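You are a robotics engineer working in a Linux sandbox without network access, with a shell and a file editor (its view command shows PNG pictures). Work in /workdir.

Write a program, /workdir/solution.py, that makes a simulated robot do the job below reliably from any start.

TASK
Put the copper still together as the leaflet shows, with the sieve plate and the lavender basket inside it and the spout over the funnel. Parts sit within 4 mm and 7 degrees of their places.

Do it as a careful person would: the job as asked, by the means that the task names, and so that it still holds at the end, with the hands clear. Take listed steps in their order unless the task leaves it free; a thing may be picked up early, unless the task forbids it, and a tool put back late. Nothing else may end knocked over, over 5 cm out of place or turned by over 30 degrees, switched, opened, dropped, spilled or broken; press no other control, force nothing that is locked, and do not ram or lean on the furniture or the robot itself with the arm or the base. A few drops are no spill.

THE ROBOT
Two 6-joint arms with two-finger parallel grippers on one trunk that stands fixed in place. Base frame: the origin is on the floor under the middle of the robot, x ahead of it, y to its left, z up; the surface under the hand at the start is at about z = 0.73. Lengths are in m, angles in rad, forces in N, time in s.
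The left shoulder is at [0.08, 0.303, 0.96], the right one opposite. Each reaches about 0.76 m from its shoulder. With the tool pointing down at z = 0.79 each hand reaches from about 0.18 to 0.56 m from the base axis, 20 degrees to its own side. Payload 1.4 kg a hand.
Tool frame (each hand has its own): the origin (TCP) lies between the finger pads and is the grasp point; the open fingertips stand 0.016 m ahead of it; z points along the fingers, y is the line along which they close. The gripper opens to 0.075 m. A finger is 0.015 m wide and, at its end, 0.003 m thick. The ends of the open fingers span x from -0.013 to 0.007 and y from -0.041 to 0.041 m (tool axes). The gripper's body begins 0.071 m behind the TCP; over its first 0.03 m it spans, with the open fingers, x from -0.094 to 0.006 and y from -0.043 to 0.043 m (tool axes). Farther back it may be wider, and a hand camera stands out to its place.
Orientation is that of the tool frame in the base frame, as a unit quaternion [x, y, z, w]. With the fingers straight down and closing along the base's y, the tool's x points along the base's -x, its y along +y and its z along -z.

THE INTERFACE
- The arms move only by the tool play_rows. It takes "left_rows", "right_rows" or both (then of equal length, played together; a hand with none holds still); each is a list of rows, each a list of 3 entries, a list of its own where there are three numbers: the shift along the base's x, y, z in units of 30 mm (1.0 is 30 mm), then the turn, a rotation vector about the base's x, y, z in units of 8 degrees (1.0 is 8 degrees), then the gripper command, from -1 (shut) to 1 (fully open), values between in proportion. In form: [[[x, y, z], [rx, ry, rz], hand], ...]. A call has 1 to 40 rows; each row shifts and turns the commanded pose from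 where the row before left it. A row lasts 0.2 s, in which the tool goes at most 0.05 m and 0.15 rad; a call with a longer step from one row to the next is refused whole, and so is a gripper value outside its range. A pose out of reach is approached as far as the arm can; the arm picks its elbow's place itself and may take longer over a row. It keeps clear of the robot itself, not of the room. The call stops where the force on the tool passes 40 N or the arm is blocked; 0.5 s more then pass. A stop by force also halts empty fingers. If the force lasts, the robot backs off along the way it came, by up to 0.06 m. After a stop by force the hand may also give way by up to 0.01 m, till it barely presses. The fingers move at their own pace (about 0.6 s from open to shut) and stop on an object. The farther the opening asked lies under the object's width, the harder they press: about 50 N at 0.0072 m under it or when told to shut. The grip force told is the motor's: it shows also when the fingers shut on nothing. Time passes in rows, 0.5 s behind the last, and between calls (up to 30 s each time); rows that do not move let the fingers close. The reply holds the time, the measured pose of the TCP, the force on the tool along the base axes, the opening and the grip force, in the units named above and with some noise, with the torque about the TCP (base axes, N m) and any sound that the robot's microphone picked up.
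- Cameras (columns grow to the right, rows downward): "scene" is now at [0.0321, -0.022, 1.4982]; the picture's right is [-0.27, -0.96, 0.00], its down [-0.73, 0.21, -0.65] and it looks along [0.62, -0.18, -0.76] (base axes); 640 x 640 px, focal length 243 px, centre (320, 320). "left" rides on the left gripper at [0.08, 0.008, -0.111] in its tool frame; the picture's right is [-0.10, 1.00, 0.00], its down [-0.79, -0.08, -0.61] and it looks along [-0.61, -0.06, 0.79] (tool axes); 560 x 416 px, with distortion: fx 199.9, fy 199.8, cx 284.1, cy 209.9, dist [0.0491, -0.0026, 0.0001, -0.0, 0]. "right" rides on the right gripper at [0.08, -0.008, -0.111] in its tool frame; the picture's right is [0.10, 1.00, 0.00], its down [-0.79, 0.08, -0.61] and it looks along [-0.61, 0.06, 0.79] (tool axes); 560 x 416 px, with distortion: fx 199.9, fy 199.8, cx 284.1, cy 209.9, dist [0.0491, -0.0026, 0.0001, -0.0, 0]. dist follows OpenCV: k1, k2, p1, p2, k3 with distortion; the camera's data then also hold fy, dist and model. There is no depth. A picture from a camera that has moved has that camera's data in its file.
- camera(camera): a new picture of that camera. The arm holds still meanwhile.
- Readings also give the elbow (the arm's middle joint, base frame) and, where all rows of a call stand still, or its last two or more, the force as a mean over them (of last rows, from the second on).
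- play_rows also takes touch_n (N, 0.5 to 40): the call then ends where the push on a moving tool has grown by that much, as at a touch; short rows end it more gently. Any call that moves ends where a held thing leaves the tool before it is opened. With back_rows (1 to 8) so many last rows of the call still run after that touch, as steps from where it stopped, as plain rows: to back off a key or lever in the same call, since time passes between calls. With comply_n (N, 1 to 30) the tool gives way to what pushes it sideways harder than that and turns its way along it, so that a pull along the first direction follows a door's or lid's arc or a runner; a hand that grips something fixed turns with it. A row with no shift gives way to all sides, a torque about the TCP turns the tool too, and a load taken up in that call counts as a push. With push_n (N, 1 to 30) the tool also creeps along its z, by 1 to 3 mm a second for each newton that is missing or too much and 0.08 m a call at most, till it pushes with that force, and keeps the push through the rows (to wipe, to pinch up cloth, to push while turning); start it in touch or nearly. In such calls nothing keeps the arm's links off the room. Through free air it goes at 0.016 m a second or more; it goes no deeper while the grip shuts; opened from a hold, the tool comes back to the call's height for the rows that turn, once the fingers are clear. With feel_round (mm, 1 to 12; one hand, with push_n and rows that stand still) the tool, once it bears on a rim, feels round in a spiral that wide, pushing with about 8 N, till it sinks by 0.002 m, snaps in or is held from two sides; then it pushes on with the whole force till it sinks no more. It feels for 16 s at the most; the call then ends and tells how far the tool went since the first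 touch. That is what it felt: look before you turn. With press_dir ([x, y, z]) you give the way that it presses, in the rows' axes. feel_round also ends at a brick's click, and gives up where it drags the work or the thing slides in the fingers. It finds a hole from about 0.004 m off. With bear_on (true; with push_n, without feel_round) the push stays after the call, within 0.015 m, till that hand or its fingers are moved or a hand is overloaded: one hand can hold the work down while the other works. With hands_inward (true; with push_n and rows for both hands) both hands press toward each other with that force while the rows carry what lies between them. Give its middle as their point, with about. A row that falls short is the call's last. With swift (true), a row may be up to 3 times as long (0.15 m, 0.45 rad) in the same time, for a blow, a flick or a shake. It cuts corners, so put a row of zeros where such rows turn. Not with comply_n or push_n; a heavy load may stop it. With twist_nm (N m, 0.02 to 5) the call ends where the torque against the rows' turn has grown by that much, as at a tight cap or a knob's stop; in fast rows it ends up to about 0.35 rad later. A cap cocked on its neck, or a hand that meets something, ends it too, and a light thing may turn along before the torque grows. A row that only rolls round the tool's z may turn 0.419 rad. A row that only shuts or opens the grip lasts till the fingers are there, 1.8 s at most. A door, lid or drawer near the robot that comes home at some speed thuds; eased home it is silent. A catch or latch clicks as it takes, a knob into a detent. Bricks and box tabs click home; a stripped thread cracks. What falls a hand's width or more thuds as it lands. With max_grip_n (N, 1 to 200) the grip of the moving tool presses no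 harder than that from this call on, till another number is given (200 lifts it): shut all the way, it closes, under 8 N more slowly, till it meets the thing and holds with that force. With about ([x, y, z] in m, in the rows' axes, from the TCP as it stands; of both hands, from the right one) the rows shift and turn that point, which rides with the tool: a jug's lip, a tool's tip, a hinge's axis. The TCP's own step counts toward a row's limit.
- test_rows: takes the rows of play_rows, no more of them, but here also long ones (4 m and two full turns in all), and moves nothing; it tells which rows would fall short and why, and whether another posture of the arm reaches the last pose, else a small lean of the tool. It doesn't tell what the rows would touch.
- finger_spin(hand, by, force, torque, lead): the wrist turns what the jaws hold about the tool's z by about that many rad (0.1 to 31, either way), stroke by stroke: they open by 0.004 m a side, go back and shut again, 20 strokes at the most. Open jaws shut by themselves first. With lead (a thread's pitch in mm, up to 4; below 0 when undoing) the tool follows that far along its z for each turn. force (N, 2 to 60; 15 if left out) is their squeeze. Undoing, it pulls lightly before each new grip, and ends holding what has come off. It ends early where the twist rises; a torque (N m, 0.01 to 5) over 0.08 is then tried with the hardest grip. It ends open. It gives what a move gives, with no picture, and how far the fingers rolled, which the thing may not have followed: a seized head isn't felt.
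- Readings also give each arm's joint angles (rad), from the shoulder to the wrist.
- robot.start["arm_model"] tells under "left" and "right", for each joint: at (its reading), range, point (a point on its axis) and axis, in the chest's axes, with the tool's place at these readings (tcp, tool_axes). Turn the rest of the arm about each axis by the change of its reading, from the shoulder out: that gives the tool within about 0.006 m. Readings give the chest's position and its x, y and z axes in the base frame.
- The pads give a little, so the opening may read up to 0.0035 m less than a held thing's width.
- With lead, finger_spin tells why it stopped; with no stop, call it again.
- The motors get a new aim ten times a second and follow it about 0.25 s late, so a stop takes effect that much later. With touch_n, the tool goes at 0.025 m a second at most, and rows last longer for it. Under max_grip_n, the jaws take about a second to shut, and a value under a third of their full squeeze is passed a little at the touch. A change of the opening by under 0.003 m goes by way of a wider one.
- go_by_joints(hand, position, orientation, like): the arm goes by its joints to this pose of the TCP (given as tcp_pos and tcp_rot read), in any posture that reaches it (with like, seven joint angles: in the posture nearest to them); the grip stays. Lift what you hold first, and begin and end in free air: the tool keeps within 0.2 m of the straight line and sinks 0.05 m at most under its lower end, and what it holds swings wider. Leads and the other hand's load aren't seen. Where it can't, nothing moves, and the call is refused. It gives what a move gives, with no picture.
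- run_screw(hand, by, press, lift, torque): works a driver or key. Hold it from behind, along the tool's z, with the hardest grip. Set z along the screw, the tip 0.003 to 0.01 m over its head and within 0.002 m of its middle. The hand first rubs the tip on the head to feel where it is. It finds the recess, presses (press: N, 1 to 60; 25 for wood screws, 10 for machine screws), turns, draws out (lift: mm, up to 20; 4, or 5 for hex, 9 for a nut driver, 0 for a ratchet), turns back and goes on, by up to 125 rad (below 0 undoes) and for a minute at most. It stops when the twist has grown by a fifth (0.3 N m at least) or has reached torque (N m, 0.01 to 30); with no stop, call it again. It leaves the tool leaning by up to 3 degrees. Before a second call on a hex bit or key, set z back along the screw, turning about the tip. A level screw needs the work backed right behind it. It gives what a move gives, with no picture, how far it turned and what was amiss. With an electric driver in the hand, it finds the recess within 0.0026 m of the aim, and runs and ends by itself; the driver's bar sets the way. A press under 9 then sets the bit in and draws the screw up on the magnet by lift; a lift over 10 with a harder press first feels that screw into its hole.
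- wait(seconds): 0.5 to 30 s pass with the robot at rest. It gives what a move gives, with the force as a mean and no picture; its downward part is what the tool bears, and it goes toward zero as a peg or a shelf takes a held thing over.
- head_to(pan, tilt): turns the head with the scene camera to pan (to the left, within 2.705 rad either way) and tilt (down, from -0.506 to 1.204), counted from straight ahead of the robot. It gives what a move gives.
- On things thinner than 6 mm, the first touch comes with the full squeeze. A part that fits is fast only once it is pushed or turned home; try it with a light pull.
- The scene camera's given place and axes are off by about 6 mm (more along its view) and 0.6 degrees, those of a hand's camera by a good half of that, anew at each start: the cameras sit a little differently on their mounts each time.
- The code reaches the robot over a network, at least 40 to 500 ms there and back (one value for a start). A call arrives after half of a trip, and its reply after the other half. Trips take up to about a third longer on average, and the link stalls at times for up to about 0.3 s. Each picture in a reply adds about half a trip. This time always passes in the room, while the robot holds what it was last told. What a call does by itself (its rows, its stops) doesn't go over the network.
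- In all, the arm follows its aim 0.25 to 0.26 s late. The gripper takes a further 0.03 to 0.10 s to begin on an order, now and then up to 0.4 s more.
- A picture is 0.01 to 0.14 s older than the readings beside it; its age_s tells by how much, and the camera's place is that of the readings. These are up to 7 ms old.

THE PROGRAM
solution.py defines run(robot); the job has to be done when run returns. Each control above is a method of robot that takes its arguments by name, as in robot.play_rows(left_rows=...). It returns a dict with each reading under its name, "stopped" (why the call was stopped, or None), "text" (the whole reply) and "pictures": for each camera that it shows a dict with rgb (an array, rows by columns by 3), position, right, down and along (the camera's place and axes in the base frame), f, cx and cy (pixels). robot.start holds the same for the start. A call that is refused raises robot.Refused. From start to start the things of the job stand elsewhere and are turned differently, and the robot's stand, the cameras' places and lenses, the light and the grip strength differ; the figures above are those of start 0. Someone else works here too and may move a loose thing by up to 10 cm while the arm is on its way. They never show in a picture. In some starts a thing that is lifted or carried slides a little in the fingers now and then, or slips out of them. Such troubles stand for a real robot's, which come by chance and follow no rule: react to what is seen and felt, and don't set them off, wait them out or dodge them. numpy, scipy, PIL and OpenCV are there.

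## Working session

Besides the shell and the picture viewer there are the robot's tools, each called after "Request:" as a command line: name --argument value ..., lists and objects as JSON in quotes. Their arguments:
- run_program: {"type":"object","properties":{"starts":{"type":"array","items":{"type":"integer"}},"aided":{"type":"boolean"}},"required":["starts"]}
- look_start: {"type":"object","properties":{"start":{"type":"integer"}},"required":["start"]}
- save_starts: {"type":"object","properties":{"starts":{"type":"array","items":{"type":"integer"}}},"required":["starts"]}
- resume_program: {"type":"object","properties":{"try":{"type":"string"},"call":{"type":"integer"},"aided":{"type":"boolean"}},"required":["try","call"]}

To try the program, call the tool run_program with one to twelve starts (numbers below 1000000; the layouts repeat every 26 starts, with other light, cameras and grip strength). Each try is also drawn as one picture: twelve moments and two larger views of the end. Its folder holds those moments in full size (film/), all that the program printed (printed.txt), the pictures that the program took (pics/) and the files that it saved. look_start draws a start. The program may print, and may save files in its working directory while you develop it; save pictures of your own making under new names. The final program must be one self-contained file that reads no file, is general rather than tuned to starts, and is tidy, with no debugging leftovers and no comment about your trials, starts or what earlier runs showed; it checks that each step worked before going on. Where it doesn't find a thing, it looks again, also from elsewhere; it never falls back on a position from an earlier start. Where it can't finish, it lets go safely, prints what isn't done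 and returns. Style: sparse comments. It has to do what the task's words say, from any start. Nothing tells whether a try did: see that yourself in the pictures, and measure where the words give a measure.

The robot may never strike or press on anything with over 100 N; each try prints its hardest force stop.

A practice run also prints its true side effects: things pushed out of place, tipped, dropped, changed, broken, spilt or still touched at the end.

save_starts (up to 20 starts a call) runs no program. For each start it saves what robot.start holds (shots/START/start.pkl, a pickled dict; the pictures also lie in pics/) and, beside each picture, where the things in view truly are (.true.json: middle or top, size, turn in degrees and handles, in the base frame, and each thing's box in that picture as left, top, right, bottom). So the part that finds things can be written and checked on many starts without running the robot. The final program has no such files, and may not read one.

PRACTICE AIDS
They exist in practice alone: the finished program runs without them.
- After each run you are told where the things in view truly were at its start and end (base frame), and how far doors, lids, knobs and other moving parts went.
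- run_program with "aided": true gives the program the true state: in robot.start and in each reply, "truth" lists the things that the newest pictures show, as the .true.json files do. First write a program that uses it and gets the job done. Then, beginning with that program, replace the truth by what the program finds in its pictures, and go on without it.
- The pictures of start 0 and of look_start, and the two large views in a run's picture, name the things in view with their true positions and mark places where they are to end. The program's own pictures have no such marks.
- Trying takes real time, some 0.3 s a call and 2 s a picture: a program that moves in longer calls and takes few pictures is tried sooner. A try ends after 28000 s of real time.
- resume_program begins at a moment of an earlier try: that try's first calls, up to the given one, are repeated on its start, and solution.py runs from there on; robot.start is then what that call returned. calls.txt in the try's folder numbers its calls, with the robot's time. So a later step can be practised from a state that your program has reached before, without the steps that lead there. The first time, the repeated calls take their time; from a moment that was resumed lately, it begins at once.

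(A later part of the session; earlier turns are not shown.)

```bash
cd /workdir; cat src/a_geom.py src/b_arm.py src/c_shapes.py
```

```text
"""Assembles the copper still: model-based vision, self-calibration, regrasp planning and guarded insertion."""
import collections
import contextlib
import copy
import functools
import itertools

import cv2
import numpy as np
from scipy.sparse.csgraph import dijkstra
from scipy.spatial import ConvexHull

cv2.setNumThreads(1)
MM, DEG = 1e-3, np.pi / 180
X, Y, Z = np.eye(3)
TABLE = 0.73
norm = np.linalg.norm


# ---------------------------------------------------------------- geometry

def rot(vector):
    return cv2.Rodrigues(np.asarray(vector, float))[0]


def rotvec(R):
    axis = np.array([R[2, 1] - R[1, 2], R[0, 2] - R[2, 0], R[1, 0] - R[0, 1]]) / 2
    sine, cosine = norm(axis), (R[0, 0] + R[1, 1] + R[2, 2] - 1) / 2
    if sine < 1e-6:
        return axis if cosine > 0 else cv2.Rodrigues(np.ascontiguousarray(R[:3, :3]))[0].ravel()
    return axis * np.arctan2(sine, cosine) / sine


def turns(axis, angles):
    """Rotation matrices about the x, y or z axis (0, 1, 2) for an array of angles."""
    c, s = np.cos(angles), np.sin(angles)
    i, j = (axis + 1) % 3, (axis + 2) % 3
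    R = np.zeros(np.shape(angles) + (3, 3))
    R[..., axis, axis], R[..., i, i], R[..., j, j], R[..., i, j], R[..., j, i] = 1, c, c, -s, s
    return R


def spins(count, period=2 * np.pi):
    return turns(2, np.arange(count) * period / count)


def frame(p=(0, 0, 0), R=np.eye(3)):
    T = np.zeros(np.broadcast_shapes(np.shape(p)[:-1], np.shape(R)[:-2]) + (4, 4))
    T[..., :3, :3], T[..., :3, 3], T[..., 3, 3] = R, p, 1
    return T


def flat(x, y, z, yaw=0.0):
    return frame((x, y, z), turns(2, yaw))


def inv(T):
    R = np.swapaxes(T[..., :3, :3], -1, -2)
    return frame(-(R @ T[..., :3, 3:])[..., 0], R)


def apply(T, points):
    return points @ np.swapaxes(T[..., :3, :3], -1, -2) + (T[..., None, :3, 3] if T.ndim > 2 else T[:3, 3])


def shifted(T, by):
    return frame(T[..., :3, 3] + by, T[..., :3, :3])


def nudged(T, twist):
    return frame(T[:3, 3] + twist[:3], rot(twist[3:]) @ T[:3, :3])


def difference(A, B):
    return np.r_[A[:3, 3] - B[:3, 3], rotvec(A[:3, :3] @ B[:3, :3].T)]


def unit(v):
    return v / (norm(v, axis=-1, keepdims=True) + 1e-12)


def cross(a, b):
    return a[..., [1, 2, 0]] * b[..., [2, 0, 1]] - a[..., [2, 0, 1]] * b[..., [1, 2, 0]]


def dot(a, b):
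    return np.einsum('...i,...i->...', a, b)


def skew(v):
    return np.array([[0, -v[2], v[1]], [v[2], 0, -v[0]], [-v[1], v[0], 0]])


def lever(p):
    """Turns a twist about the point p into a twist about the origin."""
    A = np.eye(6)
    A[:3, 3:] = skew(p)
    return A


def aligning(a, b):
    """The smallest rotation that takes the direction a to b."""
    axis = cross(a, b)
    if norm(axis) < 1e-9:
        return np.eye(3) if a @ b > 0 else rot(np.pi * unit(cross(a, a[[1, 2, 0]] + 0.1 * X)))
    return rot(unit(axis) * np.arctan2(norm(axis), a @ b))


def tilt_of(T):
    return np.arccos(np.clip(T[..., 2, 2], -1, 1))


def yaw_of(T):
    return np.arctan2(T[..., 1, 0] - T[..., 0, 1], T[..., 0, 0] + T[..., 1, 1])


def wrap(angle, period=2 * np.pi):
    return (angle + period / 2) % period - period / 2


def spread(lengths, step):
    """Evenly spaced samples on several curves: the curve of each sample and its fraction along it."""
    counts = np.ceil(np.asarray(lengths) / step).astype(int)
    which = np.repeat(np.arange(len(counts)), counts)
    return which, (np.arange(len(which)) - (np.cumsum(counts) - counts)[which] + 0.5) / counts[which]


def segment_distance(points, a, b):
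    """Distances from points (..., n, 3) to segments (..., m, 3), as (..., n, m)."""
    d, p = (b - a)[..., None, :, :], points[..., None, :] - a[..., None, :, :]
    t = np.clip(dot(p, d) / (dot(d, d) + 1e-12), 0, 1)
    return norm(p - t[..., None] * d, axis=-1)


ANY, COPPER, BRASS, BLUE, PURPLE, BLACK, WHITE, STEEL, PINE, WALNUT, GREY, GREEN = range(12)


def edge_rows(point, tangent, side, lift, near, far, tag):
    """Edge samples: place, direction, the side facing away from colour `near`, a way off the surface, colours."""
    rows = np.empty((len(point), 15))
    rows[:, :3], rows[:, 3:6], rows[:, 6:9], rows[:, 9:12] = point, tangent, side, lift
    rows[:, 12], rows[:, 13], rows[:, 14] = near, far, tag
    return rows


class Lathe:
    """A solid of revolution. Profile in mm, from the bottom outwards and up; a third entry changes the colour."""

    def __init__(self, profile, at=(0, 0, 0), vague=()):
        self.at, self.vague = np.array(at) * MM, list(vague)
        self.rz = np.array([p[:2] for p in profile], float) * MM
        colours = itertools.accumulate(profile[1:-1], lambda c, p: p[2] if p[2:] else c, initial=profile[0][2])
        self.colour = np.array(list(colours))
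        self.length = norm(np.diff(self.rz, axis=0), axis=1)
        self.along = np.diff(self.rz, axis=0) / self.length[:, None]
        self.normal = self.along[:, ::-1] * (1, -1)
        self.offset = dot(self.normal, self.rz[:-1])

    @staticmethod
    def swept(rz, phi):
        return np.stack([rz[:, 0] * np.cos(phi), rz[:, 0] * np.sin(phi), rz[:, 1]], 1)

    def edges(self, eye, step):
        eye = eye - self.at
        rho, phi0 = np.hypot(*eye[:2]) + 1e-9, np.arctan2(eye[1], eye[0])
        cosine = (self.offset - self.normal[:, 1] * eye[2]) / (self.normal[:, 0] * rho + 1e-12)
        k, t = spread(self.length * (abs(cosine) < 1) * (self.length > 0.4 * step), step)
        phi = phi0 + np.r_[np.arccos(cosine[k]), -np.arccos(cosine[k])]
        k, t = np.tile(k, 2), np.tile(t, 2)
        out = self.swept(self.normal[k], phi)
        flanks = edge_rows(self.swept(self.rz[k] + self.along[k] * (t * self.length[k])[:, None], phi) + self.at,
                           self.swept(self.along[k], phi), out, out, self.colour[k], ANY, k + t)
        radii = self.rz[1:-1, 0].copy()
        radii[[v - 1 for v in self.vague]] = 0
        k, t = spread(2 * np.pi * radii, step)
        phi = phi0 + 2 * np.pi * t
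        point = self.swept(self.rz[k + 1], phi)
        n0, n1 = self.swept(self.normal[k], phi), self.swept(self.normal[k + 1], phi)
        front0, front1 = dot(n0, eye - point) > 0, dot(n1, eye - point) > 0
        c0, c1 = self.colour[k], self.colour[k + 1]
        both = front0 & front1
        keep = (both & ((dot(n0, n1) < 0.6) | (c0 != c1) | (k == 0))) | (
            (front0 != front1) & (dot(self.normal[k], self.along[k + 1]) < 0))
        side = np.where(both[:, None], self.swept(self.along[k] + self.along[k + 1], phi), n0 + n1)
        rims = edge_rows(point + self.at, np.stack([-np.sin(phi), np.cos(phi), 0 * phi], 1), side, unit(n0 + n1),
                         np.where(front0, c0, c1), np.where(both, c1, ANY), k + 1)
        return np.vstack([flanks, rims[keep]])

    def hides(self, eye, points):
        o, d = eye - self.at, points - eye
        nr, nz = self.normal.T
        c, dz = self.offset - nz * o[2], nz * d[:, 2:]
        dd, od, oo = dot(d[:, :2], d[:, :2])[:, None], (d[:, :2] @ o[:2])[:, None], o[:2] @ o[:2]
        a, b = nr ** 2 * dd - dz ** 2 + 1e-18, nr ** 2 * od + dz * c
        disc = c * c * dd + 2 * c * dz * od + dz * dz * oo - nr ** 2 * (oo * dd - od * od)
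        root = abs(nr) * np.sqrt(np.maximum(disc, 0))
        t = np.array([-b - root, -b + root]) / a
        r = np.sqrt(np.maximum(oo + t * (2 * od + t * dd), 0)) - self.rz[:-1, 0]
        z = o[2] + t * d[:, 2:] - self.rz[:-1, 1]
        s = r * self.along[:, 0] + z * self.along[:, 1]
        return ((t > 0) & (t < 1) & (s >= 0) & (s <= self.length) & (abs(r * nr + z * nz) < 1e-6)).any((0, 2))

    def cloud(self, step):
        k, t = spread(self.length, step)
        rz = np.vstack([self.rz[k] + self.along[k] * (t * self.length[k])[:, None], self.rz[1:-1]])
        k, t = spread(2 * np.pi * rz[:, 0], step)
        return self.swept(rz[k], 2 * np.pi * t) + self.at


class Hull:
    """A convex solid from its corners in mm."""

    def __init__(self, corners, colour, crease=0.6):
        self.corners, self.colour, self.crease = np.array(corners, float) * MM, colour, crease
        hull = ConvexHull(self.corners)
        self.triangles, planes = hull.simplices, hull.equations
        self.planes = planes[np.unique(planes.round(6), axis=0, return_index=True)[1]]
        pairs = [(f, g) for f, near in enumerate(hull.neighbors) for g in near
                 if f < g and planes[f, :3] @ planes[g, :3] < 0.99999]
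        self.ends = np.array([np.intersect1d(*hull.simplices[[f, g]]) for f, g in pairs])
        self.faces = planes[np.array(pairs), :3]

    def edges(self, eye, step):
        a, b = self.corners[self.ends.T]
        front = dot(self.faces, (eye - a)[:, None]) > 0
        both = front.all(1)
        keep = np.where(both, dot(self.faces[:, 0], self.faces[:, 1]) < self.crease, front.any(1))
        k, t = spread(norm(b - a, axis=1) * keep, step)
        out = unit(self.faces.sum(1))[k]
        side = np.where(both[k, None], (self.faces[:, 1] - self.faces[:, 0])[k], out)
        return edge_rows(a[k] + (b - a)[k] * t[:, None], unit(b - a)[k], side, out, self.colour,
                         np.where(both[k], self.colour, ANY), k + t)

    def hides(self, eye, points):
        rate = (points - eye) @ self.planes[:, :3].T
        t = -(self.planes[:, :3] @ eye + self.planes[:, 3]) / (rate + 1e-15)
        return np.where(rate < 0, t, 0).max(1, initial=0) < np.where(rate >= 0, t, 1).min(1, initial=1)

    def distance(self, points):
        return (points @ self.planes[:, :3].T + self.planes[:, 3]).max(-1)

    def cloud(self, step):
        points = []
        for a, b, c in self.corners[self.triangles]:
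            a, b, c = max([(a, b, c), (b, c, a), (c, a, b)], key=lambda t: -norm(t[1] - t[2]))
            for s in np.linspace(0, 1, int(max(norm(b - a), norm(c - a)) / step) + 2):
                points.append(np.linspace(a + s * (b - a), a + s * (c - a), int(s * norm(b - c) / step) + 2))
        return np.vstack(points)


def box(x, y, z, colour):
    return Hull(list(itertools.product(x, y, z)), colour)


class Tube:
    """A round tube along a path in mm."""

    def __init__(self, path, radius, colour):
        self.path, self.radius, self.colour = np.array(path, float) * MM, radius * MM, colour

    def samples(self, step):
        d = np.diff(self.path, axis=0)
        k, t = spread(norm(d, axis=1), step)
        return self.path[k] + d[k] * t[:, None], unit(d)[k], k + t

    def edges(self, eye, step):
        centre, tangent, tag = self.samples(step)
        out = unit(cross(tangent, eye - centre))
        return np.vstack([edge_rows(centre + s * self.radius * out, tangent, s * out, s * out, self.colour, ANY, tag)
                          for s in (1, -1)])

    def hides(self, eye, points):
        centres = self.samples(0.7 * self.radius)[0]
        return segment_distance(centres, np.broadcast_to(eye, points.shape), points).min(0) < self.radius

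    def cloud(self, step):
        centre, tangent, _ = self.samples(step)
        u = unit(cross(tangent, Y + 0.01 * X))
        v = cross(tangent, u)
        return np.vstack([centre + self.radius * (np.cos(a) * u + np.sin(a) * v) for a in np.arange(8) * np.pi / 4])


class Mark:
    """A closed outline on a level face, anticlockwise in mm: the rim of a hole or a label."""

    def __init__(self, outline, z, inside, outside):
        self.path = np.array([(*p, z) for p in list(outline) + [outline[0]]], float) * MM
        self.colour, self.outside = inside, outside

    def edges(self, eye, step):
        d = np.diff(self.path, axis=0)
        run = np.r_[0, np.cumsum(norm(d, axis=1))]
        place = np.interp(spread(run[-1:], step)[1] * run[-1], run, np.arange(len(run)))
        k = place.astype(int)
        return edge_rows(self.path[k] + d[k] * (place - k)[:, None], unit(d)[k], cross(unit(d)[k], Z), Z,
                         self.colour, self.outside, place)

    def hides(self, eye, points):
        return np.zeros(len(points), bool)

    def cloud(self, step):
        return self.path


def circle(x, y, r):
    return [(x + r * np.cos(a), y + r * np.sin(a)) for a in np.arange(48) * np.pi / 24]


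def rectangle(x, y, a, b):
    return [(x - a, y - b), (x + a, y - b), (x + a, y + b), (x - a, y + b)]


def thinned(points, step):
    return points[np.unique(np.floor(points / step).astype(int), axis=0, return_index=True)[1]]


class Shape:
    def __init__(self, *pieces, step=3 * MM):
        self.pieces, clouds = pieces, [p.cloud(step) for p in pieces]
        self.cloud = thinned(np.vstack(clouds), 0.8 * step)
        self.centre = (self.cloud.min(0) + self.cloud.max(0)) / 2
        self.radius = norm(self.cloud - self.centre, axis=1).max() + step / 2
        self.girth = np.median(np.ptp(self.cloud, axis=0))
        hulls = [ConvexHull(np.vstack([c, c - 0.1 * MM * Z]) if isinstance(p, Mark) else c)
                 for p, c in zip(pieces, clouds)]
        self.hulls, self.planes = [h.points[h.vertices] for h in hulls], [h.equations for h in hulls]
        self.colours = {int(c) for p in pieces for c in np.ravel(p.colour)}

    def distance(self, points):
        """Roughly how far points lie outside the convex pieces."""
        return np.min([(points @ planes[:, :3].T + planes[:, 3]).max(-1) for planes in self.planes], 0)

    def hides(self, eye, points):
        hidden = np.zeros(len(points), bool)
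        near = np.flatnonzero(segment_distance(self.centre[None], np.broadcast_to(eye, points.shape), points)[0]
                              < self.radius)
        if len(near):
            hidden[near] = np.any([p.hides(eye, points[near]) for p in self.pieces], 0)
        return hidden

    def edges(self, eye, step):
        parts = [p.edges(eye, step) for p in self.pieces]
        rows = np.vstack(parts)
        rows[:, 14] += 100 * np.repeat(np.arange(len(parts)), [len(p) for p in parts])
        return rows[~self.hides(eye, rows[:, :3] + 0.25 * MM * rows[:, 9:12])]


# ---------------------------------------------------------------- the arms

HANDS = {'left': 1, 'right': -1}
DOWN = np.diag([-1.0, 1.0, -1.0])
UPPER_ARM, FOREARM, WRIST, TOOL = 0.264, np.array([0.245, 0, 0.06]), 0.074, np.array([0.044, 0, 0.1663])
LOWEST = np.array([-2.5, -1.53, 0.035, -1.535, -1.535, -2.059])
HIGHEST = np.array([2.5, 2.05, 3.05, 1.535, 1.535, 2.059])
OPEN = 0.075


def other(hand):
    return 'left' if hand == 'right' else 'right'


def root(hand):
    return np.array([0.06, 0.3 * HANDS[hand], 0.96])


def chain(hand, q):
    """For joint angles (..., 6): a point on each joint's axis, the axes and the tool's pose."""
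    swing = turns(2, q[..., 0])
    shoulder = root(hand) + 0.02 * swing[..., 0]
    elbow = shoulder + UPPER_ARM * (swing @ turns(1, q[..., 1]))[..., 2]
    pitch = elbow + swing @ turns(1, q[..., 1] + q[..., 2] - np.pi / 2) @ FOREARM
    link = swing @ turns(1, q[..., 1:4].sum(-1) - np.pi)
    wrist = pitch - WRIST * link[..., 2]
    flange = link @ turns(0, q[..., 4])
    R = flange @ turns(2, q[..., 5]) @ DOWN
    points = np.stack([root(hand) + 0 * wrist, shoulder, elbow, pitch, wrist, wrist], -2)
    axes = np.stack([swing[..., 2], swing[..., 1], swing[..., 1], swing[..., 1], link[..., 0], flange[..., 2]], -2)
    return points, axes, frame(wrist + R @ TOOL, R)


def forward(hand, q):
    return chain(hand, q)[2]


def inverse(hand, T):
    """Joint angles for tool poses (..., 4, 4) and how far they are from the nearest limit (below 0: out of reach)."""
    wrist = T[..., :3, 3] - T[..., :3, :3] @ TOOL - root(hand)
    swing = np.arctan2(wrist[..., 1], wrist[..., 0])
    M = turns(2, -swing) @ T[..., :3, :3] @ DOWN
    pitch = np.arctan2(M[..., 0, 2], M[..., 2, 2])
    r = np.hypot(wrist[..., 0], wrist[..., 1]) - 0.02 + WRIST * np.sin(pitch)
    z = wrist[..., 2] + WRIST * np.cos(pitch)
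    fore = norm(FOREARM)
    cosine = (r * r + z * z - UPPER_ARM ** 2 - fore ** 2) / (2 * UPPER_ARM * fore)
    bend = np.arccos(np.clip(cosine, -1, 1))
    shoulder = np.arctan2(r, z) - np.arctan2(fore * np.sin(bend), UPPER_ARM + fore * np.cos(bend))
    elbow = bend + np.arctan2(FOREARM[2], FOREARM[0])
    q = np.stack([swing, shoulder, elbow, pitch + np.pi - shoulder - elbow,
                  -np.arcsin(np.clip(M[..., 1, 2], -1, 1)), np.arctan2(M[..., 1, 0], M[..., 1, 1])], -1)
    return q, np.minimum(np.minimum(q - LOWEST, HIGHEST - q).min(-1), (bend - 0.4) / 2)


def sag(hand, q):
    """Columns for the ways an arm yields: joints 2 to 6 to gravity, and the elbow when it is nearly straight."""
    points, axes, T = chain(hand, q)
    torque = dot(cross(points[4] + T[:3, :3] @ (0.01, 0, 0.06) - points, -Z), axes)
    for j, mass in enumerate((0.6, 0.5, 0.3)):
        torque[:j + 2] += mass * dot(cross(points[j + 1:j + 3].mean(0) - points, -Z), axes)[:j + 2]
    return np.c_[np.diag(torque)[:, 1:], np.array([0, -0.5, 1, -0.5, 0, 0]) / (abs(q[2] - 0.24) ** 3 + 0.05)]


def pointing(azimuth, lean):
    """The tool leaning away from straight down towards an azimuth, its fingers closing level."""
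    return turns(2, azimuth) @ turns(1, -np.asarray(lean)) @ DOWN


def camera_mount(side):
    axes = np.array([[-0.0973 * side, 0.9953, 0], [-0.7877, -0.0769 * side, -0.6113],
                     [-0.6084, -0.0597 * side, 0.7914]])
    u, _, v = np.linalg.svd(axes.T)
    return frame((0.080, 0.008 * side, -0.1113), u @ v)


MOUNT = {hand: camera_mount(side) for hand, side in HANDS.items()}


# ---------------------------------------------------------------- the kit (mm)

class Part:
    """A shape, where it belongs on its parent, how many ways round it fits (0: any) and where to pinch it."""

    def __init__(self, parent, seat, ways, grips, *pieces):
        self.parent, self.seat, self.ways, self.grips = parent, np.array(seat) * MM, ways, grips
        self.shape = Shape(*pieces)


SWAN_PATH = [(-52.2, 0, 72.4), (-35.9, 0, 81.8), (-18.5, 0, 84.9), (3.3, 0, 81.6), (22.7, 0, 71.8), (41.1, 0, 55),
             (53.5, 0, 38.5), (59.3, 0, 25.7), (60, 0, 15)]
# A grip is a stretch of an axis and the width round it. The parts are listed in the leaflet's order.
PARTS = {
    'flask': Part('base', (97, 0, 10), 0, [(2, 27.5, 34), (38, 48, 17)],
                  Lathe([(0, 0, BLUE), (15.8, 0), (17, 1.3), (17, 27.7), (8.5, 38), (8.5, 48), (0, 48)])),
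    'pillar': Part('base', (35, 0, 4), 4, [(35, 78, 18)], box((-9, 9), (-9, 9), (0, 78), PINE)),
    'burner': Part('base', (-85, 0, 16), 0, [(1, 17.5, 30)],
                   Lathe([(0, 0, BRASS), (14, 0), (15, 1), (15, 17.5), (12, 20.7), (7, 22), (7, 26), (2.8, 26, WHITE),
                          (2.8, 31), (0, 31)])),
    'funnel': Part('flask', (0, 0, 36), 0, [(21.6, 30, 34)],
                   Lathe([(2.5, 0, WHITE), (4.3, 0), (4.3, 9.4), (17, 21.6), (17, 30), (15.2, 30), (15.2, 23),
                          (2.5, 10.9), (2.5, 0.01)])),
    'stove': Part('base', (-85, 0, 16), 0, [(26, 48, 58)],
                  Lathe([(26.5, 0, BLACK), (29, 0), (29, 48), (26.5, 48), (26.5, 0.01)])),
    'bucket': Part('pillar', (0, 0, 68), 1, [(32, 69, 56.6)],
                   Lathe([(0, 10, COPPER), (28.3, 10), (28.3, 68.7), (27.5, 70), (26.2, 70), (25.8, 68), (25.8, 12.5),
                          (0, 12.5)], vague=[6]),
                   box((-19, 19), (-19, 19), (0, 10), BRASS),
                   Tube([(28, 0, 20), (59.5, 0, 19), (62, 0, 16.5), (62, 0, 9)], 3, BRASS)),
    'boiler': Part('stove', (0, 0, 42), 0, [(56, 70, 42)],
                   Lathe([(0, 0, COPPER), (23, 0), (23.8, 1.4), (29.1, 5.7), (31.7, 9.5), (33.6, 14.3),
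                          (36.7, 26.7, BRASS), (37.4, 28), (36.7, 29.3, COPPER), (34.9, 41.3), (27.5, 51), (21, 56),
                          (21, 70), (18.6, 70), (18.6, 56), (0, 56)], vague=[13, 14])),
    'coil': Part('bucket', (0, 0, 12.5), 0, [(65, 78, 18), (20, 42, 48)],
                 Lathe([(0, 0, COPPER), (23.6, 0), (24.9, 1.2), (24.9, 3), (24, 4), (24, 42), (18, 42), (18, 3),
                        (4.3, 3), (4.3, 65), (9, 65), (9, 78), (6.6, 78), (5.2, 75), (5.2, 68), (0, 68)],
                       vague=[4, 5, 6, 7, 8])),
    'sieve': Part('boiler', (0, 0, 53.5), 0, [(16.4, 26, 12)],
                  Lathe([(0, 0, STEEL), (17, 0), (17, 2), (2.4, 2, BRASS), (2.4, 16.4), (6, 16.4), (6, 25.5), (5, 26.5),
                         (0, 26.5)])),
    'column': Part('boiler', (0, 0, 62), 0, [(22, 52, 42)],
                   Lathe([(13, 0, COPPER), (16.8, 0), (16.8, 8), (21, 8), (21, 43.5, BRASS), (21.6, 45), (21.6, 47.3),
                          (21, 48.7, COPPER), (21, 52), (18.6, 52), (18.6, 25), (13, 25), (13, 0.01)], vague=[10, 11])),
    'basket': Part('column', (0, 0, 24), 0, [(28, 37.5, 12), (1, 16, 34.4)],
                   Lathe([(0, 0, ANY), (16, 0), (17.2, 1.1), (17.2, 16), (15.8, 15.8, PURPLE), (2.4, 15.2, ANY),
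                          (2.4, 28, BRASS), (6, 28), (6, 37), (5, 38), (0, 38)], vague=[5])),
    'helmet': Part('column', (0, 0, 44), 0, [(46, 56, 18)],
                   Lathe([(0, 0, COPPER), (16.8, 0), (16.8, 8), (21, 8), (25.1, 12), (27.8, 19.7), (26.6, 28.1),
                          (20.3, 36.1), (11.8, 41.6), (9, 45.7), (9, 56), (6.6, 56), (5.2, 53), (5.2, 46), (0, 46)])),
    'swan': Part('helmet', (60, 0, -9), 1, [((-60, 0, 76), (-60, 0, 91), 18), ((-20, 0, 85), (0, 0, 82.3), 8.8)],
                 Lathe([(0, 56, BRASS), (2.6, 56), (4, 59), (4, 65), (9, 65), (9, 91), (4.2, 91), (4.2, 77.5),
                        (0, 77.5)], at=(-60, 0, 0), vague=[7]),
                 Lathe([(0, 0, BRASS), (2.6, 0), (4, 3), (4, 9), (8, 9), (8, 17), (0, 17)], at=(60, 0, 0)),
                 Tube(SWAN_PATH, 4.2, COPPER)),
    'thermometer': Part('swan', (-60, 0, 77.5), 0, [(21, 31, 26)],
                        Lathe([(0, 0, STEEL), (2.9, 0), (2.9, 21), (13, 21), (13, 31), (12.2, 31, WHITE), (0, 31)])),
}
MAKESHIFT_GRIPS = {
    'pillar': [(0, 35, 18)], 'funnel': [(0, 9.4, 8.6)], 'stove': [(0, 26, 58)], 'bucket': [(10, 32, 56.6)],
    'boiler': [(0, 4, 54)], 'coil': [(0, 20, 48.5)], 'sieve': [(-1, 3, 34)], 'column': [(0, 8, 33.6), (8, 22, 42)],
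    'helmet': [(0, 8, 33.6), (18, 26, 55)], 'thermometer': [(2, 19, 5.8)],
    'swan': [((60, 0, 9), (60, 0, 17), 16), ((-60, 0, 65), (-60, 0, 76), 18)]
            + [(SWAN_PATH[k], SWAN_PATH[k + 1], 8.8) for k in (1, 3, 4, 5)],
}
SHAPES = {name: part.shape for name, part in PARTS.items()} | {
    'base': Shape(box((-145, 145), (-60, 60), (0, 16), WALNUT),
                  Lathe([(16.3, 16, BRASS), (25.3, 16), (25.3, 20), (23.7, 22), (16.3, 22), (16.3, 16.01)],
                        at=(-85, 0, 0)),
                  Mark(circle(97, 0, 18), 16, WALNUT, WALNUT), Mark(rectangle(35, 0, 9.6, 9.6), 16, WALNUT, WALNUT),
                  Mark(rectangle(0, -47, 45, 6.5), 16, WHITE, WALNUT)),
    'boiler board': Shape(box((-100, 100), (-145, 145), (0, 12), PINE)),
    'cooler board': Shape(box((-100, 100), (-145, 145), (0, 16), PINE),
                          Lathe([(0, 16, PINE), (9, 16), (9, 72), (0, 72)], at=(-60, 112, 0))),
    'leaflet': Shape(Hull([(x, y, z) for x in (-210, 210) for y, z in ((-96, 0), (-92, 0), (44, 264), (40, 265))], ANY),
                     step=4 * MM),
    'table': Shape(Hull([(x, y, z) for x, y in rectangle(0, 0, 350, 530) for z in (0, -0.1)], GREY), step=0.05),
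}
SWAN_SIDES = [aligning(unit(np.array([-0.075, side, -0.1])), Z) for side in (1, -1)]
TUB = Shape(PARTS['bucket'].shape.pieces[0])


# ---------------------------------------------------------------- the gripper (mm, tool axes)

def finger(side):
    sections = [(15, -2.6, 6.6, -0.3, 2.6), (-12, -26, 6.9, -0.2, 6.9), (-30.2, -42.3, 7.8, 1.2, 13.3),
                (-48, -65.7, 8, 2.7, 20.5), (-55, -88.5, 8.1, 2.6, 22.6), (-67, -89, 8.5, 3.5, 22)]
    hulls = [Hull([(x, side * y, s[0]) for s in pair for x in s[1:3] for y in s[3:]], BLACK, crease=-2)
             for pair in zip(sections, sections[1:])]
    for hull in hulls:
        z = hull.corners[hull.ends, 2]
        real = (z[:, 0] != z[:, 1]) | (z[:, 0] > 0)
        hull.ends, hull.faces = hull.ends[real], hull.faces[real]
    return Shape(*hulls)


FINGERS = {side: finger(side) for side in (1, -1)}
PALM = Shape(box((-94, 8), (-60, 60), (-84, -67), BLACK), box((-94, 8), (-46, 46), (-101, -84), BLACK),
             box((-60, -20), (-40, 40), (-70, -60), BLACK),
             Lathe([(0, -200, BLACK), (32, -200), (32, -101), (0, -101)], at=(-44, 0, 0)), step=6 * MM)
CAMERAS = {hand: Shape(Hull(apply(mount, box((-14, 14), (-14, 14), (-27, -1), BLACK).corners) / MM, BLACK),
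                       Tube([(-15, 0, -118), apply(mount, -0.015 * Z) / MM], 8, BLACK), step=6 * MM)
           for hand, mount in MOUNT.items()}
LIMB_RADIUS = 0.047
PLATFORM = Shape(box((-170, 168), (-445, 445), (810, 842), BLACK), step=0.05)


def limbs(hand, q):
    """Centres of the spheres that cover an arm from its upper arm to its wrist."""
    points, axes, _ = chain(hand, q)
    shoulder, elbow, pitch, wrist = (points[..., k, :] for k in (1, 2, 3, 4))
    return np.stack([shoulder + t * (elbow - shoulder) for t in (0.6, 0.8)]
                    + [elbow + t * (pitch - elbow) for t in np.linspace(0, 1, 6)]
                    + [wrist, wrist + 0.04 * axes[..., 4, :]], -2)
```

```bash
cd /workdir; cat src/d_view.py src/e_belief.py
```

```text
# ---------------------------------------------------------------- pictures

GLARE = 0.4  # pixels by which the bright side of an edge spreads over the dark one

# Mean, spread and correlations of each material's log colour (R/G, G/B, G) relative to the table's.
MATERIALS = {
    COPPER: (0.54, 0.57, -0.73, 0.14, 0.18, 0.40, 0.85, -0.72, -0.59),
    BRASS: (0.21, 0.56, -0.34, 0.08, 0.22, 0.44, 0.83, -0.68, -0.49),
    BLUE: (-0.28, -0.33, -0.13, 0.08, 0.08, 0.22, 0.76, -0.34, 0),
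    PURPLE: (0.19, -0.44, -0.67, 0.05, 0.08, 0.25, 0, 0, 0),
    BLACK: (0.01, -0.04, -1.3, 0.055, 0.07, 0.40, 0.69, 0, 0),
    WHITE: (0.02, 0, 0.24, 0.035, 0.04, 0.30, 0.6, 0, -0.3),
    STEEL: (0, -0.03, -0.08, 0.04, 0.05, 0.32, 0.75, 0, -0.2),
    PINE: (0.16, 0.19, -0.10, 0.046, 0.07, 0.22, 0.88, -0.47, -0.44),
    WALNUT: (0.13, 0.05, -0.45, 0.06, 0.06, 0.25, 0.86, -0.75, -0.65),
    GREY: (0, 0, 0, 0.038, 0.045, 0.16, 0.85, 0, 0),
    GREEN: (-0.38, 0.1, -0.5, 0.1, 0.06, 0.3, -0.3, 0.3, 0),
}
TINT_LOW, TINT_STEP, TINT_BINS = np.array([-1, -1, -3]), np.array([0.025, 0.025, 0.125]), np.array([88, 100, 36])


def tints(rgb):
    r, g, b = np.moveaxis(np.log(rgb + np.float32(6)), -1, 0)
    return np.stack([r - g, g - b, g], -1)


def likeness_table():
    """For each material and tint: how well the material explains it, next to the one that does so best."""
    grid = (np.indices(TINT_BINS).reshape(3, -1).T + 0.5) * TINT_STEP + TINT_LOW
    density = np.full((len(MATERIALS) + 1, len(grid)), 0.02, np.float32)
    for colour, (*m, ab, al, bl) in MATERIALS.items():
        cov = np.array([[1, ab, al], [ab, 1, bl], [al, bl, 1]]) * np.outer(m[3:], m[3:])
        far = dot((grid - m[:3]) @ np.linalg.inv(cov), grid - m[:3])
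        density[colour] = 0.07 * (1 + far / 5) ** -4 / np.sqrt(np.linalg.det(cov))
    density[ANY] = density.max(0)
    return density / (density + 0.1 * density[ANY]) * 1.1


LIKENESS = likeness_table()


class View:
    """One picture with its lens, and the camera pose that is believed for it."""

    def __init__(self, name, picture):
        self.name, self.rgb = name, np.ascontiguousarray(picture['rgb'][..., :3], np.uint8)
        u, _, v = np.linalg.svd(np.array([picture['right'], picture['down'], picture['along']], float).T)
        self.told = self.pose = frame(picture['position'], u @ v)
        self.f = np.array([picture['f'], picture.get('fy', picture['f'])], float)
        self.c = np.array([picture['cx'], picture['cy']], float)
        self.k = np.array(picture.get('dist', (0, 0)), float)[:2]
        self.size = np.array(self.rgb.shape[1::-1])
        self.q, self.width, self.seen, self.fixed, self.blockers, self.white = {}, {}, {}, [], [], None

    def balance(self):
        """Takes the table's colour from the spots where it should be bare."""
        spots = np.mgrid[0.27:0.8:0.02, -0.5:0.3:0.02, TABLE:1].reshape(3, -1).T
        spots = spots[self.project(spots)[1]]
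        spots = spots[~self.hidden(spots + MM * Z)]
        x, y = self.project(spots)[0].astype(int).T
        seen = tints(self.rgb[y, x] if len(spots) > 20 else self.rgb[::9, ::9].reshape(-1, 3))
        self.white = np.array([-0.04, -0.03, 4.9])
        for width in (2.5, 2, 1.5, 1, 1):
            weight = np.exp(-0.5 * norm((seen - self.white) / (0.04, 0.04, 0.25) / width, axis=1) ** 2) + 1e-12
            self.white = weight @ seen / weight.sum()

    def tint_bins(self, rgb):
        if self.white is None:
            self.balance()
        bins = ((tints(rgb) - self.white - TINT_LOW) / TINT_STEP).astype(int)
        return np.ravel_multi_index(np.moveaxis(bins, -1, 0), TINT_BINS, 'clip').astype(np.int32)

    def project(self, points):
        """Pixels of world points, and whether they lie in the picture."""
        p = (points - self.pose[:3, 3]) @ self.pose[:3, :3]
        x = p[..., :2] / np.maximum(p[..., 2:], 1e-3)
        r2 = np.minimum(dot(x, x), 4)[..., None]
        pixels = x * (1 + r2 * (self.k[0] + r2 * self.k[1])) * self.f + self.c
        return pixels, (p[..., 2] > 0.02) & (pixels > 3).all(-1) & (pixels < self.size - 4).all(-1)

    def slope(self, points):
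        """How the pixels of world points move with them, (n, 2, 3)."""
        p = (points - self.pose[:3, 3]) @ self.pose[:3, :3]
        x = p[:, :2] / p[:, 2:]
        r2 = dot(x, x)[:, None, None]
        lens = (1 + r2 * (self.k[0] + r2 * self.k[1])) * np.eye(2) \
            + 2 * (self.k[0] + 2 * r2 * self.k[1]) * x[:, :, None] * x[:, None]
        pinhole = np.concatenate([np.broadcast_to(np.eye(2), lens.shape), -x[:, :, None]], 2) / p[:, 2:, None]
        return self.f[:, None] * lens @ pinhole @ self.pose[:3, :3].T

    def may_show(self, shape, T):
        towards = apply(T, shape.centre) - self.pose[:3, 3]
        distance = norm(towards)
        if distance < 1.2 * shape.radius:
            return True
        off_axis = np.arccos(towards @ self.pose[:3, 2] / distance)
        return off_axis < 1.05 + np.arcsin(shape.radius / distance) and shape.radius * self.f[0] > 4 * distance

    def hidden(self, points, skip=None):
        hidden = np.zeros(len(points), bool)
        for name, shape, T in self.blockers:
            if name != skip and len(points):
                back = inv(T)
                hidden |= shape.hides(apply(back, self.pose[:3, 3]), apply(back, points))
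        return hidden


class Outline:
    """The edges of a shape as a view should show them, and the picture's edges found near them."""

    def __init__(self, view, shape, T, name=None, spacing=2.5, alone=False):
        eye = view.pose[:3, 3]
        self.view, self.range = view, norm(apply(T, shape.centre) - eye)
        step = max(spacing * self.range / view.f[0], shape.radius / 40)
        rows = shape.edges(apply(inv(T), eye), step)
        points = apply(T, rows[:, :3])
        keep = view.project(points)[1]
        if not alone:
            keep[keep] = ~view.hidden(points[keep] + 0.4 * MM * rows[keep, 9:12] @ T[:3, :3].T, name)
        rows, points = rows[keep], points[keep]
        slope = view.slope(points)
        tangent = (slope @ (rows[:, 3:6] @ T[:3, :3].T)[..., None])[..., 0]
        side = (slope @ (rows[:, 6:9] @ T[:3, :3].T)[..., None])[..., 0]
        normal = unit(tangent[:, ::-1] * (1, -1))
        self.normal = normal * np.where(dot(normal, side) < 0, -1, 1)[:, None]
        self.rows, self.points, self.pixels = rows, points, view.project(points)[0]
        self.weight = np.minimum(norm(tangent, axis=1) * step / spacing, 1)
        pull = np.einsum('ni,nij->nj', self.normal, slope)
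        self.jacobian = np.hstack([pull, cross(points, pull)])

    def __len__(self):
        return len(self.points)

    def search(self, reach, count=4):
        """Keeps the strongest edges across each sample within `reach` pixels, with their plausibility."""
        offsets = np.arange(-reach - 0.5, reach + 0.6, 0.5)
        at = (self.pixels[:, None] + self.normal[:, None] * offsets[:, None]).astype(np.float32)
        gx, gy = (cv2.remap(g, at, None, cv2.INTER_CUBIC) for g in gradients(self.view))
        nx, ny = self.normal.T[:, :, None, None].astype(np.float32)
        across, along = norm(gx * nx + gy * ny, axis=2), norm(gy * nx - gx * ny, axis=2)
        before, middle, after = across[:, :-2], across[:, 1:-1], across[:, 2:]
        strength = np.maximum(middle - 1.5 * along[:, 1:-1], 0) * (middle > before) * (middle >= after)
        best = np.argsort(-strength / (1 + abs(offsets[1:-1]) / reach), axis=1)[:, :count]
        before, middle, after, strength = (np.take_along_axis(a, best, 1) for a in (before, middle, after, strength))
        peak = np.clip((after - before) / (2 * middle - before - after + 1e-6), -2, 2)
        self.found = offsets[1:-1][best] + 0.25 * peak
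        at = self.pixels[:, None] + self.normal[:, None] * self.found[..., None]
        near, far = (cv2.remap(self.view.rgb, (at + s * self.normal[:, None]).astype(np.float32), None,
                               cv2.INTER_LINEAR).astype(int) for s in (-1.5, 1.5))
        self.found += GLARE * (far - near).sum(2) / ((far + near).sum(2) + 3)
        self.trust = strength / (strength + 6)
        for rgb, colour in ((near, self.rows[:, 12:13]), (far, self.rows[:, 13:14])):
            self.trust *= 0.12 + 0.88 * LIKENESS[colour.astype(int), self.view.tint_bins(rgb)]
        return self

    def match(self, moved, blur):
        """For samples moved by so many pixels: how sure each has an edge, and how far on that edge lies."""
        miss = self.found - moved[:, None]
        share = self.trust * np.exp(-0.5 * (miss / np.reshape(blur, (-1, 1))) ** 2)
        total = share.sum(1)
        return self.weight * total / (total + 0.15), (share * miss).sum(1) / (total + 1e-9)

    def support(self, moved=0.0, blur=0.8):
        return self.match(moved + np.zeros(len(self)), blur)[0].sum() / (self.weight.sum() + 1e-9)


@functools.lru_cache(6)
def gradients(view):
    image = view.rgb.astype(np.float32)
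    image = cv2.GaussianBlur(image + 0.7 * (image - image.mean(2, keepdims=True)), (0, 0), 0.5)
    return cv2.Scharr(image, -1, 1, 0) / 32, cv2.Scharr(image, -1, 0, 1) / 32


# ---------------------------------------------------------------- estimation

def variances(*sigmas):
    return np.diag(np.concatenate([np.atleast_1d(s) for s in sigmas]) ** 2.0)


def loose(shift, turn):
    return variances([shift * MM] * 3, [turn * DEG] * 3)


def resting(shift, yaw, height=0.1, tilt=0.1):
    return variances(np.array([shift, shift, height]) * MM, np.array([tilt, tilt, yaw]) * DEG)


def both(R):
    return np.kron(np.eye(2), R[:3, :3])


ZEROS, PLAY, GIVE, STAND, LENS = (slice(k, k + 6) for k in range(0, 30, 6))
BACKLASH, SLACK = 2.1e-3, np.array([1.8, 0.8, 1.2, 1.5, 1.2, 1.2]) * 1e-3
COMPLIANCE, USUAL_STAND = np.array([0.011, 0.009, 0.052, 0.12, 0.08, 0.002]), np.array([MM, 0, -4 * MM, 0, -DEG, 0])


def arm_prior():
    """An arm's errors, which nearly cancel at the fingertips in the middle of its working space."""
    q = inverse('left', frame((0.38, 0.3, 0.9), DOWN))[0]
    points, axes, T = chain('left', q)
    swing, A = cross(axes, T[:3, 3] - points).T, np.eye(30)
    A[STAND][:3, ZEROS], A[STAND][:3, GIVE] = -swing, -swing @ sag('left', q)
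    A[STAND][:3, STAND][:, 3:] = skew(T[:3, 3] - points[0])
    return A @ variances(np.array([1, 1.2, 1.5, 3, 2.5, 2.5]) * DEG, SLACK, [0.004, 0.005, 0.015, 0.04, 0.05, 0.006],
                         np.array([4, 3, 3]) * MM, np.array([0.5, 0.5, 0.01]) * DEG,
                         np.array([3, 3, 5]) * MM, [0.3 * DEG] * 3) @ A.T


ARM_PRIOR = arm_prior()
ARM_UPSET = 0.1 * ARM_PRIOR + variances([0] * 6, [1.3 * DEG] * 6, [0] * 18)
HEAD_PRIOR = variances(np.array([6, 6, 12]) * MM, [0.8 * DEG] * 3)


def model_error(shape, T, view):
    """How wrong a fit may be however many edges it has. Size tells little of distance, and ovals little of pitch."""
    if shape in FINGERS.values():
        return lever(T[:3, 3]) @ loose(0.4, 6) @ lever(T[:3, 3]).T
    centre = apply(T, shape.centre)
    sight = centre - view.pose[:3, 3]
    cov = variances([0.08 * MM + 4e-4 * norm(sight)] * 3, [0.15 * MM / shape.radius] * 3)
    cov[:3, :3] += np.outer(sight, sight) * (0.7 * MM / shape.girth) ** 2
    pitch = cross(unit(sight), T[:3, 2])
    cov[3:, 3:] += np.outer(pitch, pitch) * (2.5 * DEG * (0.021 / shape.radius) ** 2) ** 2
    return lever(centre) @ cov @ lever(centre).T


class Belief:
    """One Kalman filter over the arms' errors (joint zeros, play, sag, camera mount) and the poses of all things."""

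    def __init__(self):
        self.error = {'left': np.zeros(30), 'right': np.zeros(30), 'scene': np.zeros(6)}
        self.q = {hand: np.zeros(6) for hand in HANDS}
        self.lag = {hand: 0.0 for hand in HANDS}
        self.pose, self.holder, self.slot, self.start, self.cov = {}, {}, {}, {}, np.zeros((0, 0))
        self.last_seen = {}
        self.forget_certainty()

    def forget_certainty(self):
        """Makes room for going through the same pictures again, without drifting from the nominal robot."""
        priors = {'left': ARM_PRIOR, 'right': ARM_PRIOR, 'scene': HEAD_PRIOR}
        if self.start:
            self.correct(-sum(self.cov[:, self.slot[name]] @ np.linalg.solve(prior, self.start[name])
                              for name, prior in priors.items()))
        for name, prior in priors.items():
            self.reset(name, prior)
            self.error[name][PLAY] = 0
            self.start[name] = self.error[name].copy()

    def reset(self, name, cov):
        if name not in self.slot:
            self.slot[name] = slice(len(self.cov), len(self.cov) + len(cov))
            self.cov = np.pad(self.cov, (0, len(cov)))
        s = self.slot[name]
        self.cov[s], self.cov[:, s] = 0, 0
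        self.cov[s, s] = cov

    def put(self, name, T, cov):
        self.pose[name] = T
        self.holder.pop(name, None)
        self.reset(name, cov)

    def drop(self, name):
        self.last_seen[name] = self.world(name)
        del self.pose[name]
        self.holder.pop(name, None)

    def loosen(self, name, cov):
        self.cov[self.slot[name], self.slot[name]] += cov

    def advance(self, hand, q):
        """Takes a new joint reading. The first joint lags by its backlash; other play is forgotten with distance."""
        keep = np.exp(-norm(q - self.q[hand]) / 0.3)
        s = np.arange(PLAY.start, PLAY.stop) + self.slot[hand].start
        self.lag[hand] = np.clip(self.lag[hand] + self.q[hand][0] - q[0], -BACKLASH, BACKLASH)
        self.q[hand] = q
        self.error[hand][PLAY] *= keep
        self.cov[s] *= keep
        self.cov[:, s] *= keep
        self.cov[s, s] += (1 - keep ** 2) * SLACK ** 2

    def bend(self, hand, q):
        e = self.error[hand]
        return e[ZEROS] + e[PLAY] + sag(hand, q) @ (COMPLIANCE + e[GIVE]) + self.lag[hand] * np.eye(6)[0]

    def joints(self, hand):
        return self.q[hand] + self.bend(hand, self.q[hand])

    def reading_for(self, hand, joints):
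        q = joints
        for _ in range(3):
            q = joints - self.bend(hand, q)
        return q

    def stand(self, hand):
        """Where the arm is really mounted, as a motion of its nominal place."""
        return nudged(frame(root(hand)), USUAL_STAND + self.error[hand][STAND]) @ frame(-root(hand))

    def tool(self, hand):
        return self.stand(hand) @ forward(hand, self.joints(hand))

    def lens(self, name):
        e = self.error[name][-6:]
        return frame(e[:3], rot(e[3:]))

    def world(self, name):
        return self.tool(self.holder[name]) @ self.pose[name] if name in self.holder else self.pose[name]

    def camera(self, view):
        return (self.tool(view.name) @ MOUNT[view.name] if view.name in HANDS else view.told) @ self.lens(view.name)

    def tool_jacobian(self, hand):
        points, axes, _ = chain(hand, self.joints(hand))
        stand = self.stand(hand)
        points, axes = apply(stand, points), axes @ stand[:3, :3].T
        S = np.vstack([cross(points, axes).T, axes.T])
        A = np.zeros((6, len(self.cov)))
        A[:, self.slot[hand]] = np.hstack([S, S, S @ sag(hand, self.q[hand]), lever(points[0]), np.zeros((6, 6))])
        return A

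    def camera_jacobian(self, view):
        A = self.tool_jacobian(view.name) if view.name in HANDS else np.zeros((6, len(self.cov)))
        stop = self.slot[view.name].stop
        A[:, stop - 6:stop] = lever(view.pose[:3, 3]) @ both(view.pose)
        return A

    def jacobian(self, name):
        """How the state twists a thing, or a hand, about the world's origin."""
        if name in HANDS:
            return self.tool_jacobian(name)
        hand = self.holder.get(name)
        A = self.tool_jacobian(hand) if hand else np.zeros((6, len(self.cov)))
        A[:, self.slot[name]] = lever(self.world(name)[:3, 3]) @ (both(self.tool(hand)) if hand else np.eye(6))
        return A

    def hand_over(self, name, hand):
        """From now on the thing rides with this hand, or rests in the world if there is none."""
        T, A = self.world(name), self.jacobian(name)
        A = lever(-T[:3, 3]) @ (A - self.tool_jacobian(hand) if hand else A)
        self.holder.pop(name, None)
        if hand:
            self.holder[name] = hand
            T, A = inv(self.tool(hand)) @ T, both(self.tool(hand)).T @ A
        F = np.eye(len(self.cov))
        F[self.slot[name]] = A
        self.pose[name], self.cov = T, F @ self.cov @ F.T

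    def correct(self, step):
        for name, s in self.slot.items():
            if name in self.error:
                self.error[name] += step[s]
            elif name in self.pose:
                self.pose[name] = nudged(self.pose[name], step[s])

    def measure(self, A, miss, noise):
        gain = np.linalg.solve(A @ self.cov @ A.T + noise, A @ self.cov).T
        self.cov = self.cov - gain @ A @ self.cov
        self.cov = (self.cov + self.cov.T) / 2
        self.correct(gain @ miss)

    def expect(self, name, T, noise, parent=None):
        """A thing should be at this pose, which is as uncertain as its parent's."""
        now, A = self.world(name), self.jacobian(name) - (self.jacobian(parent) if parent else 0)
        self.measure(lever(-now[:3, 3]) @ A, difference(T, now), noise)

    def centre_in_grip(self, name, point):
        """This point of a held thing lies midway between the pads."""
        T, A = self.pose[name], np.zeros((1, len(self.cov)))
        A[0, self.slot[name]] = np.r_[Y, cross(T[:3, :3] @ point, Y)]
        self.loosen(name, np.outer(A[0, self.slot[name]], A[0, self.slot[name]]) * (2 * MM) ** 2)
        self.measure(A, -apply(T, point)[1:2], variances(0.25 * MM))

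    def observe(self, view, layout):
        """Fits all things to the edges of a picture. `layout` lists name, shape and pose of what may be in it."""
        identity, total, seen = np.eye(len(self.cov)), np.zeros(len(self.cov)), {}
        for lap in range(4):
            view.pose, view.blockers = self.camera(view), layout(view)
            camera, groups = self.camera_jacobian(view), []
            for name, shape, T in view.blockers:
                owner = name.split(':')[0]
                if name.endswith(':') or not view.may_show(shape, T):
                    continue
                outline = Outline(view, shape, T, name)
                if len(outline) >= 8:
                    A = self.jacobian(owner) - camera
                    doubt = np.sqrt(dot(outline.jacobian @ (A @ self.cov @ A.T), outline.jacobian))
                    doubt = np.minimum(doubt, (20, 2, 1, 1)[lap])
                    outline.search(min(int(3 + 2.5 * doubt.max()), 50), 4 if lap else 6)
                    groups.append((name, outline, A, doubt, model_error(shape, T, view)))
            if not groups:
                return {}
            step = np.zeros(len(self.cov))
            around = [g for g in groups if g[0] in self.pose and g[0] not in self.holder] or groups
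            if lap == 0 and np.median(np.concatenate([g[3] for g in around])) > 2.5:
                step, ease = self.best_guess(around), (0.3, 0.2, 0.15, 0.1)
            else:
                ease = (1, 0.7, 0.5, 0.35, 0.2, 0.1, 0, 0, 0)
            for share in ease:
                H, b = np.zeros_like(identity), np.zeros(len(identity))
                for name, outline, A, doubt, floor in groups:
                    J, blur = outline.jacobian, np.hypot(0.6, share * doubt)
                    moved = J @ (A @ step)
                    sure, miss = outline.match(moved, blur)
                    weighted = J.T * sure / blur ** 2
                    damp = np.linalg.inv(np.eye(6) + weighted @ J @ floor)
                    H += A.T @ (damp @ weighted @ J) @ A
                    b += A.T @ (damp @ weighted @ (miss + moved + J @ (A @ total)))
                posterior = np.linalg.solve(identity + self.cov @ H, self.cov)
                step = posterior @ b - total
            self.correct(step)
            total += step
            moves = {g[0]: g[1].jacobian @ (g[2] @ step) for g in groups}
            seen = {g[0]: (g[1].support(moves[g[0]]), g[1].weight.sum()) for g in groups}
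            if max(np.percentile(abs(m), 80) for m in moves.values()) < 1.2 and ease[-1] == 0:
                break
        self.cov = (posterior + posterior.T) / 2
        view.pose, view.blockers = self.camera(view), layout(view)
        return seen

    def best_guess(self, groups):
        """Searches the poses of the chief thing before the camera for the one at which all edges fit best."""
        chief = max(groups, key=lambda g: np.minimum(g[3], 8) @ g[1].weight)[2]
        spread_ = chief @ self.cov @ chief.T + 1e-12 * np.eye(6)
        gain = self.cov @ chief.T @ np.linalg.inv(spread_)
        every = max(sum(len(g[1]) for g in groups) // 400, 1)
        J = np.vstack([g[1].jacobian @ (g[2] @ gain) for g in groups])[::every]
        found = np.vstack([g[1].found for g in groups])[::every]
        trust = np.vstack([g[1].trust * g[1].weight[:, None] for g in groups])[::every]
        rng, factor, offsets = np.random.default_rng(0), np.linalg.cholesky(spread_), np.arange(-60, 61)
        _, scales, axes = np.linalg.svd(J @ factor, full_matrices=False)
        factor, guesses = factor @ axes.T, 1.3 * rng.normal(size=(8000, 6))
        for blur, keep in ((6, 200), (4.5, 100), (3, 50), (2, 30), (1.5, 20), (1.2, 1)):
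            table = (trust[..., None] * np.exp(-0.5 * ((found[..., None] - offsets) / blur) ** 2)).max(1)
            moved = np.clip(np.rint(guesses @ (J @ factor).T).astype(int) + 60, 0, 120)
            score = table[np.arange(len(J)), moved].sum(1) - 0.5 * dot(guesses, guesses)
            best, jitter = guesses[np.argsort(-score)[:keep]], blur / np.hypot(3 * scales / np.sqrt(len(J)), 2 * blur)
            guesses = np.vstack([best, np.repeat(best, 20, 0) + jitter * rng.normal(size=(20 * keep, 6))])
        return gain @ factor @ best[0]
```

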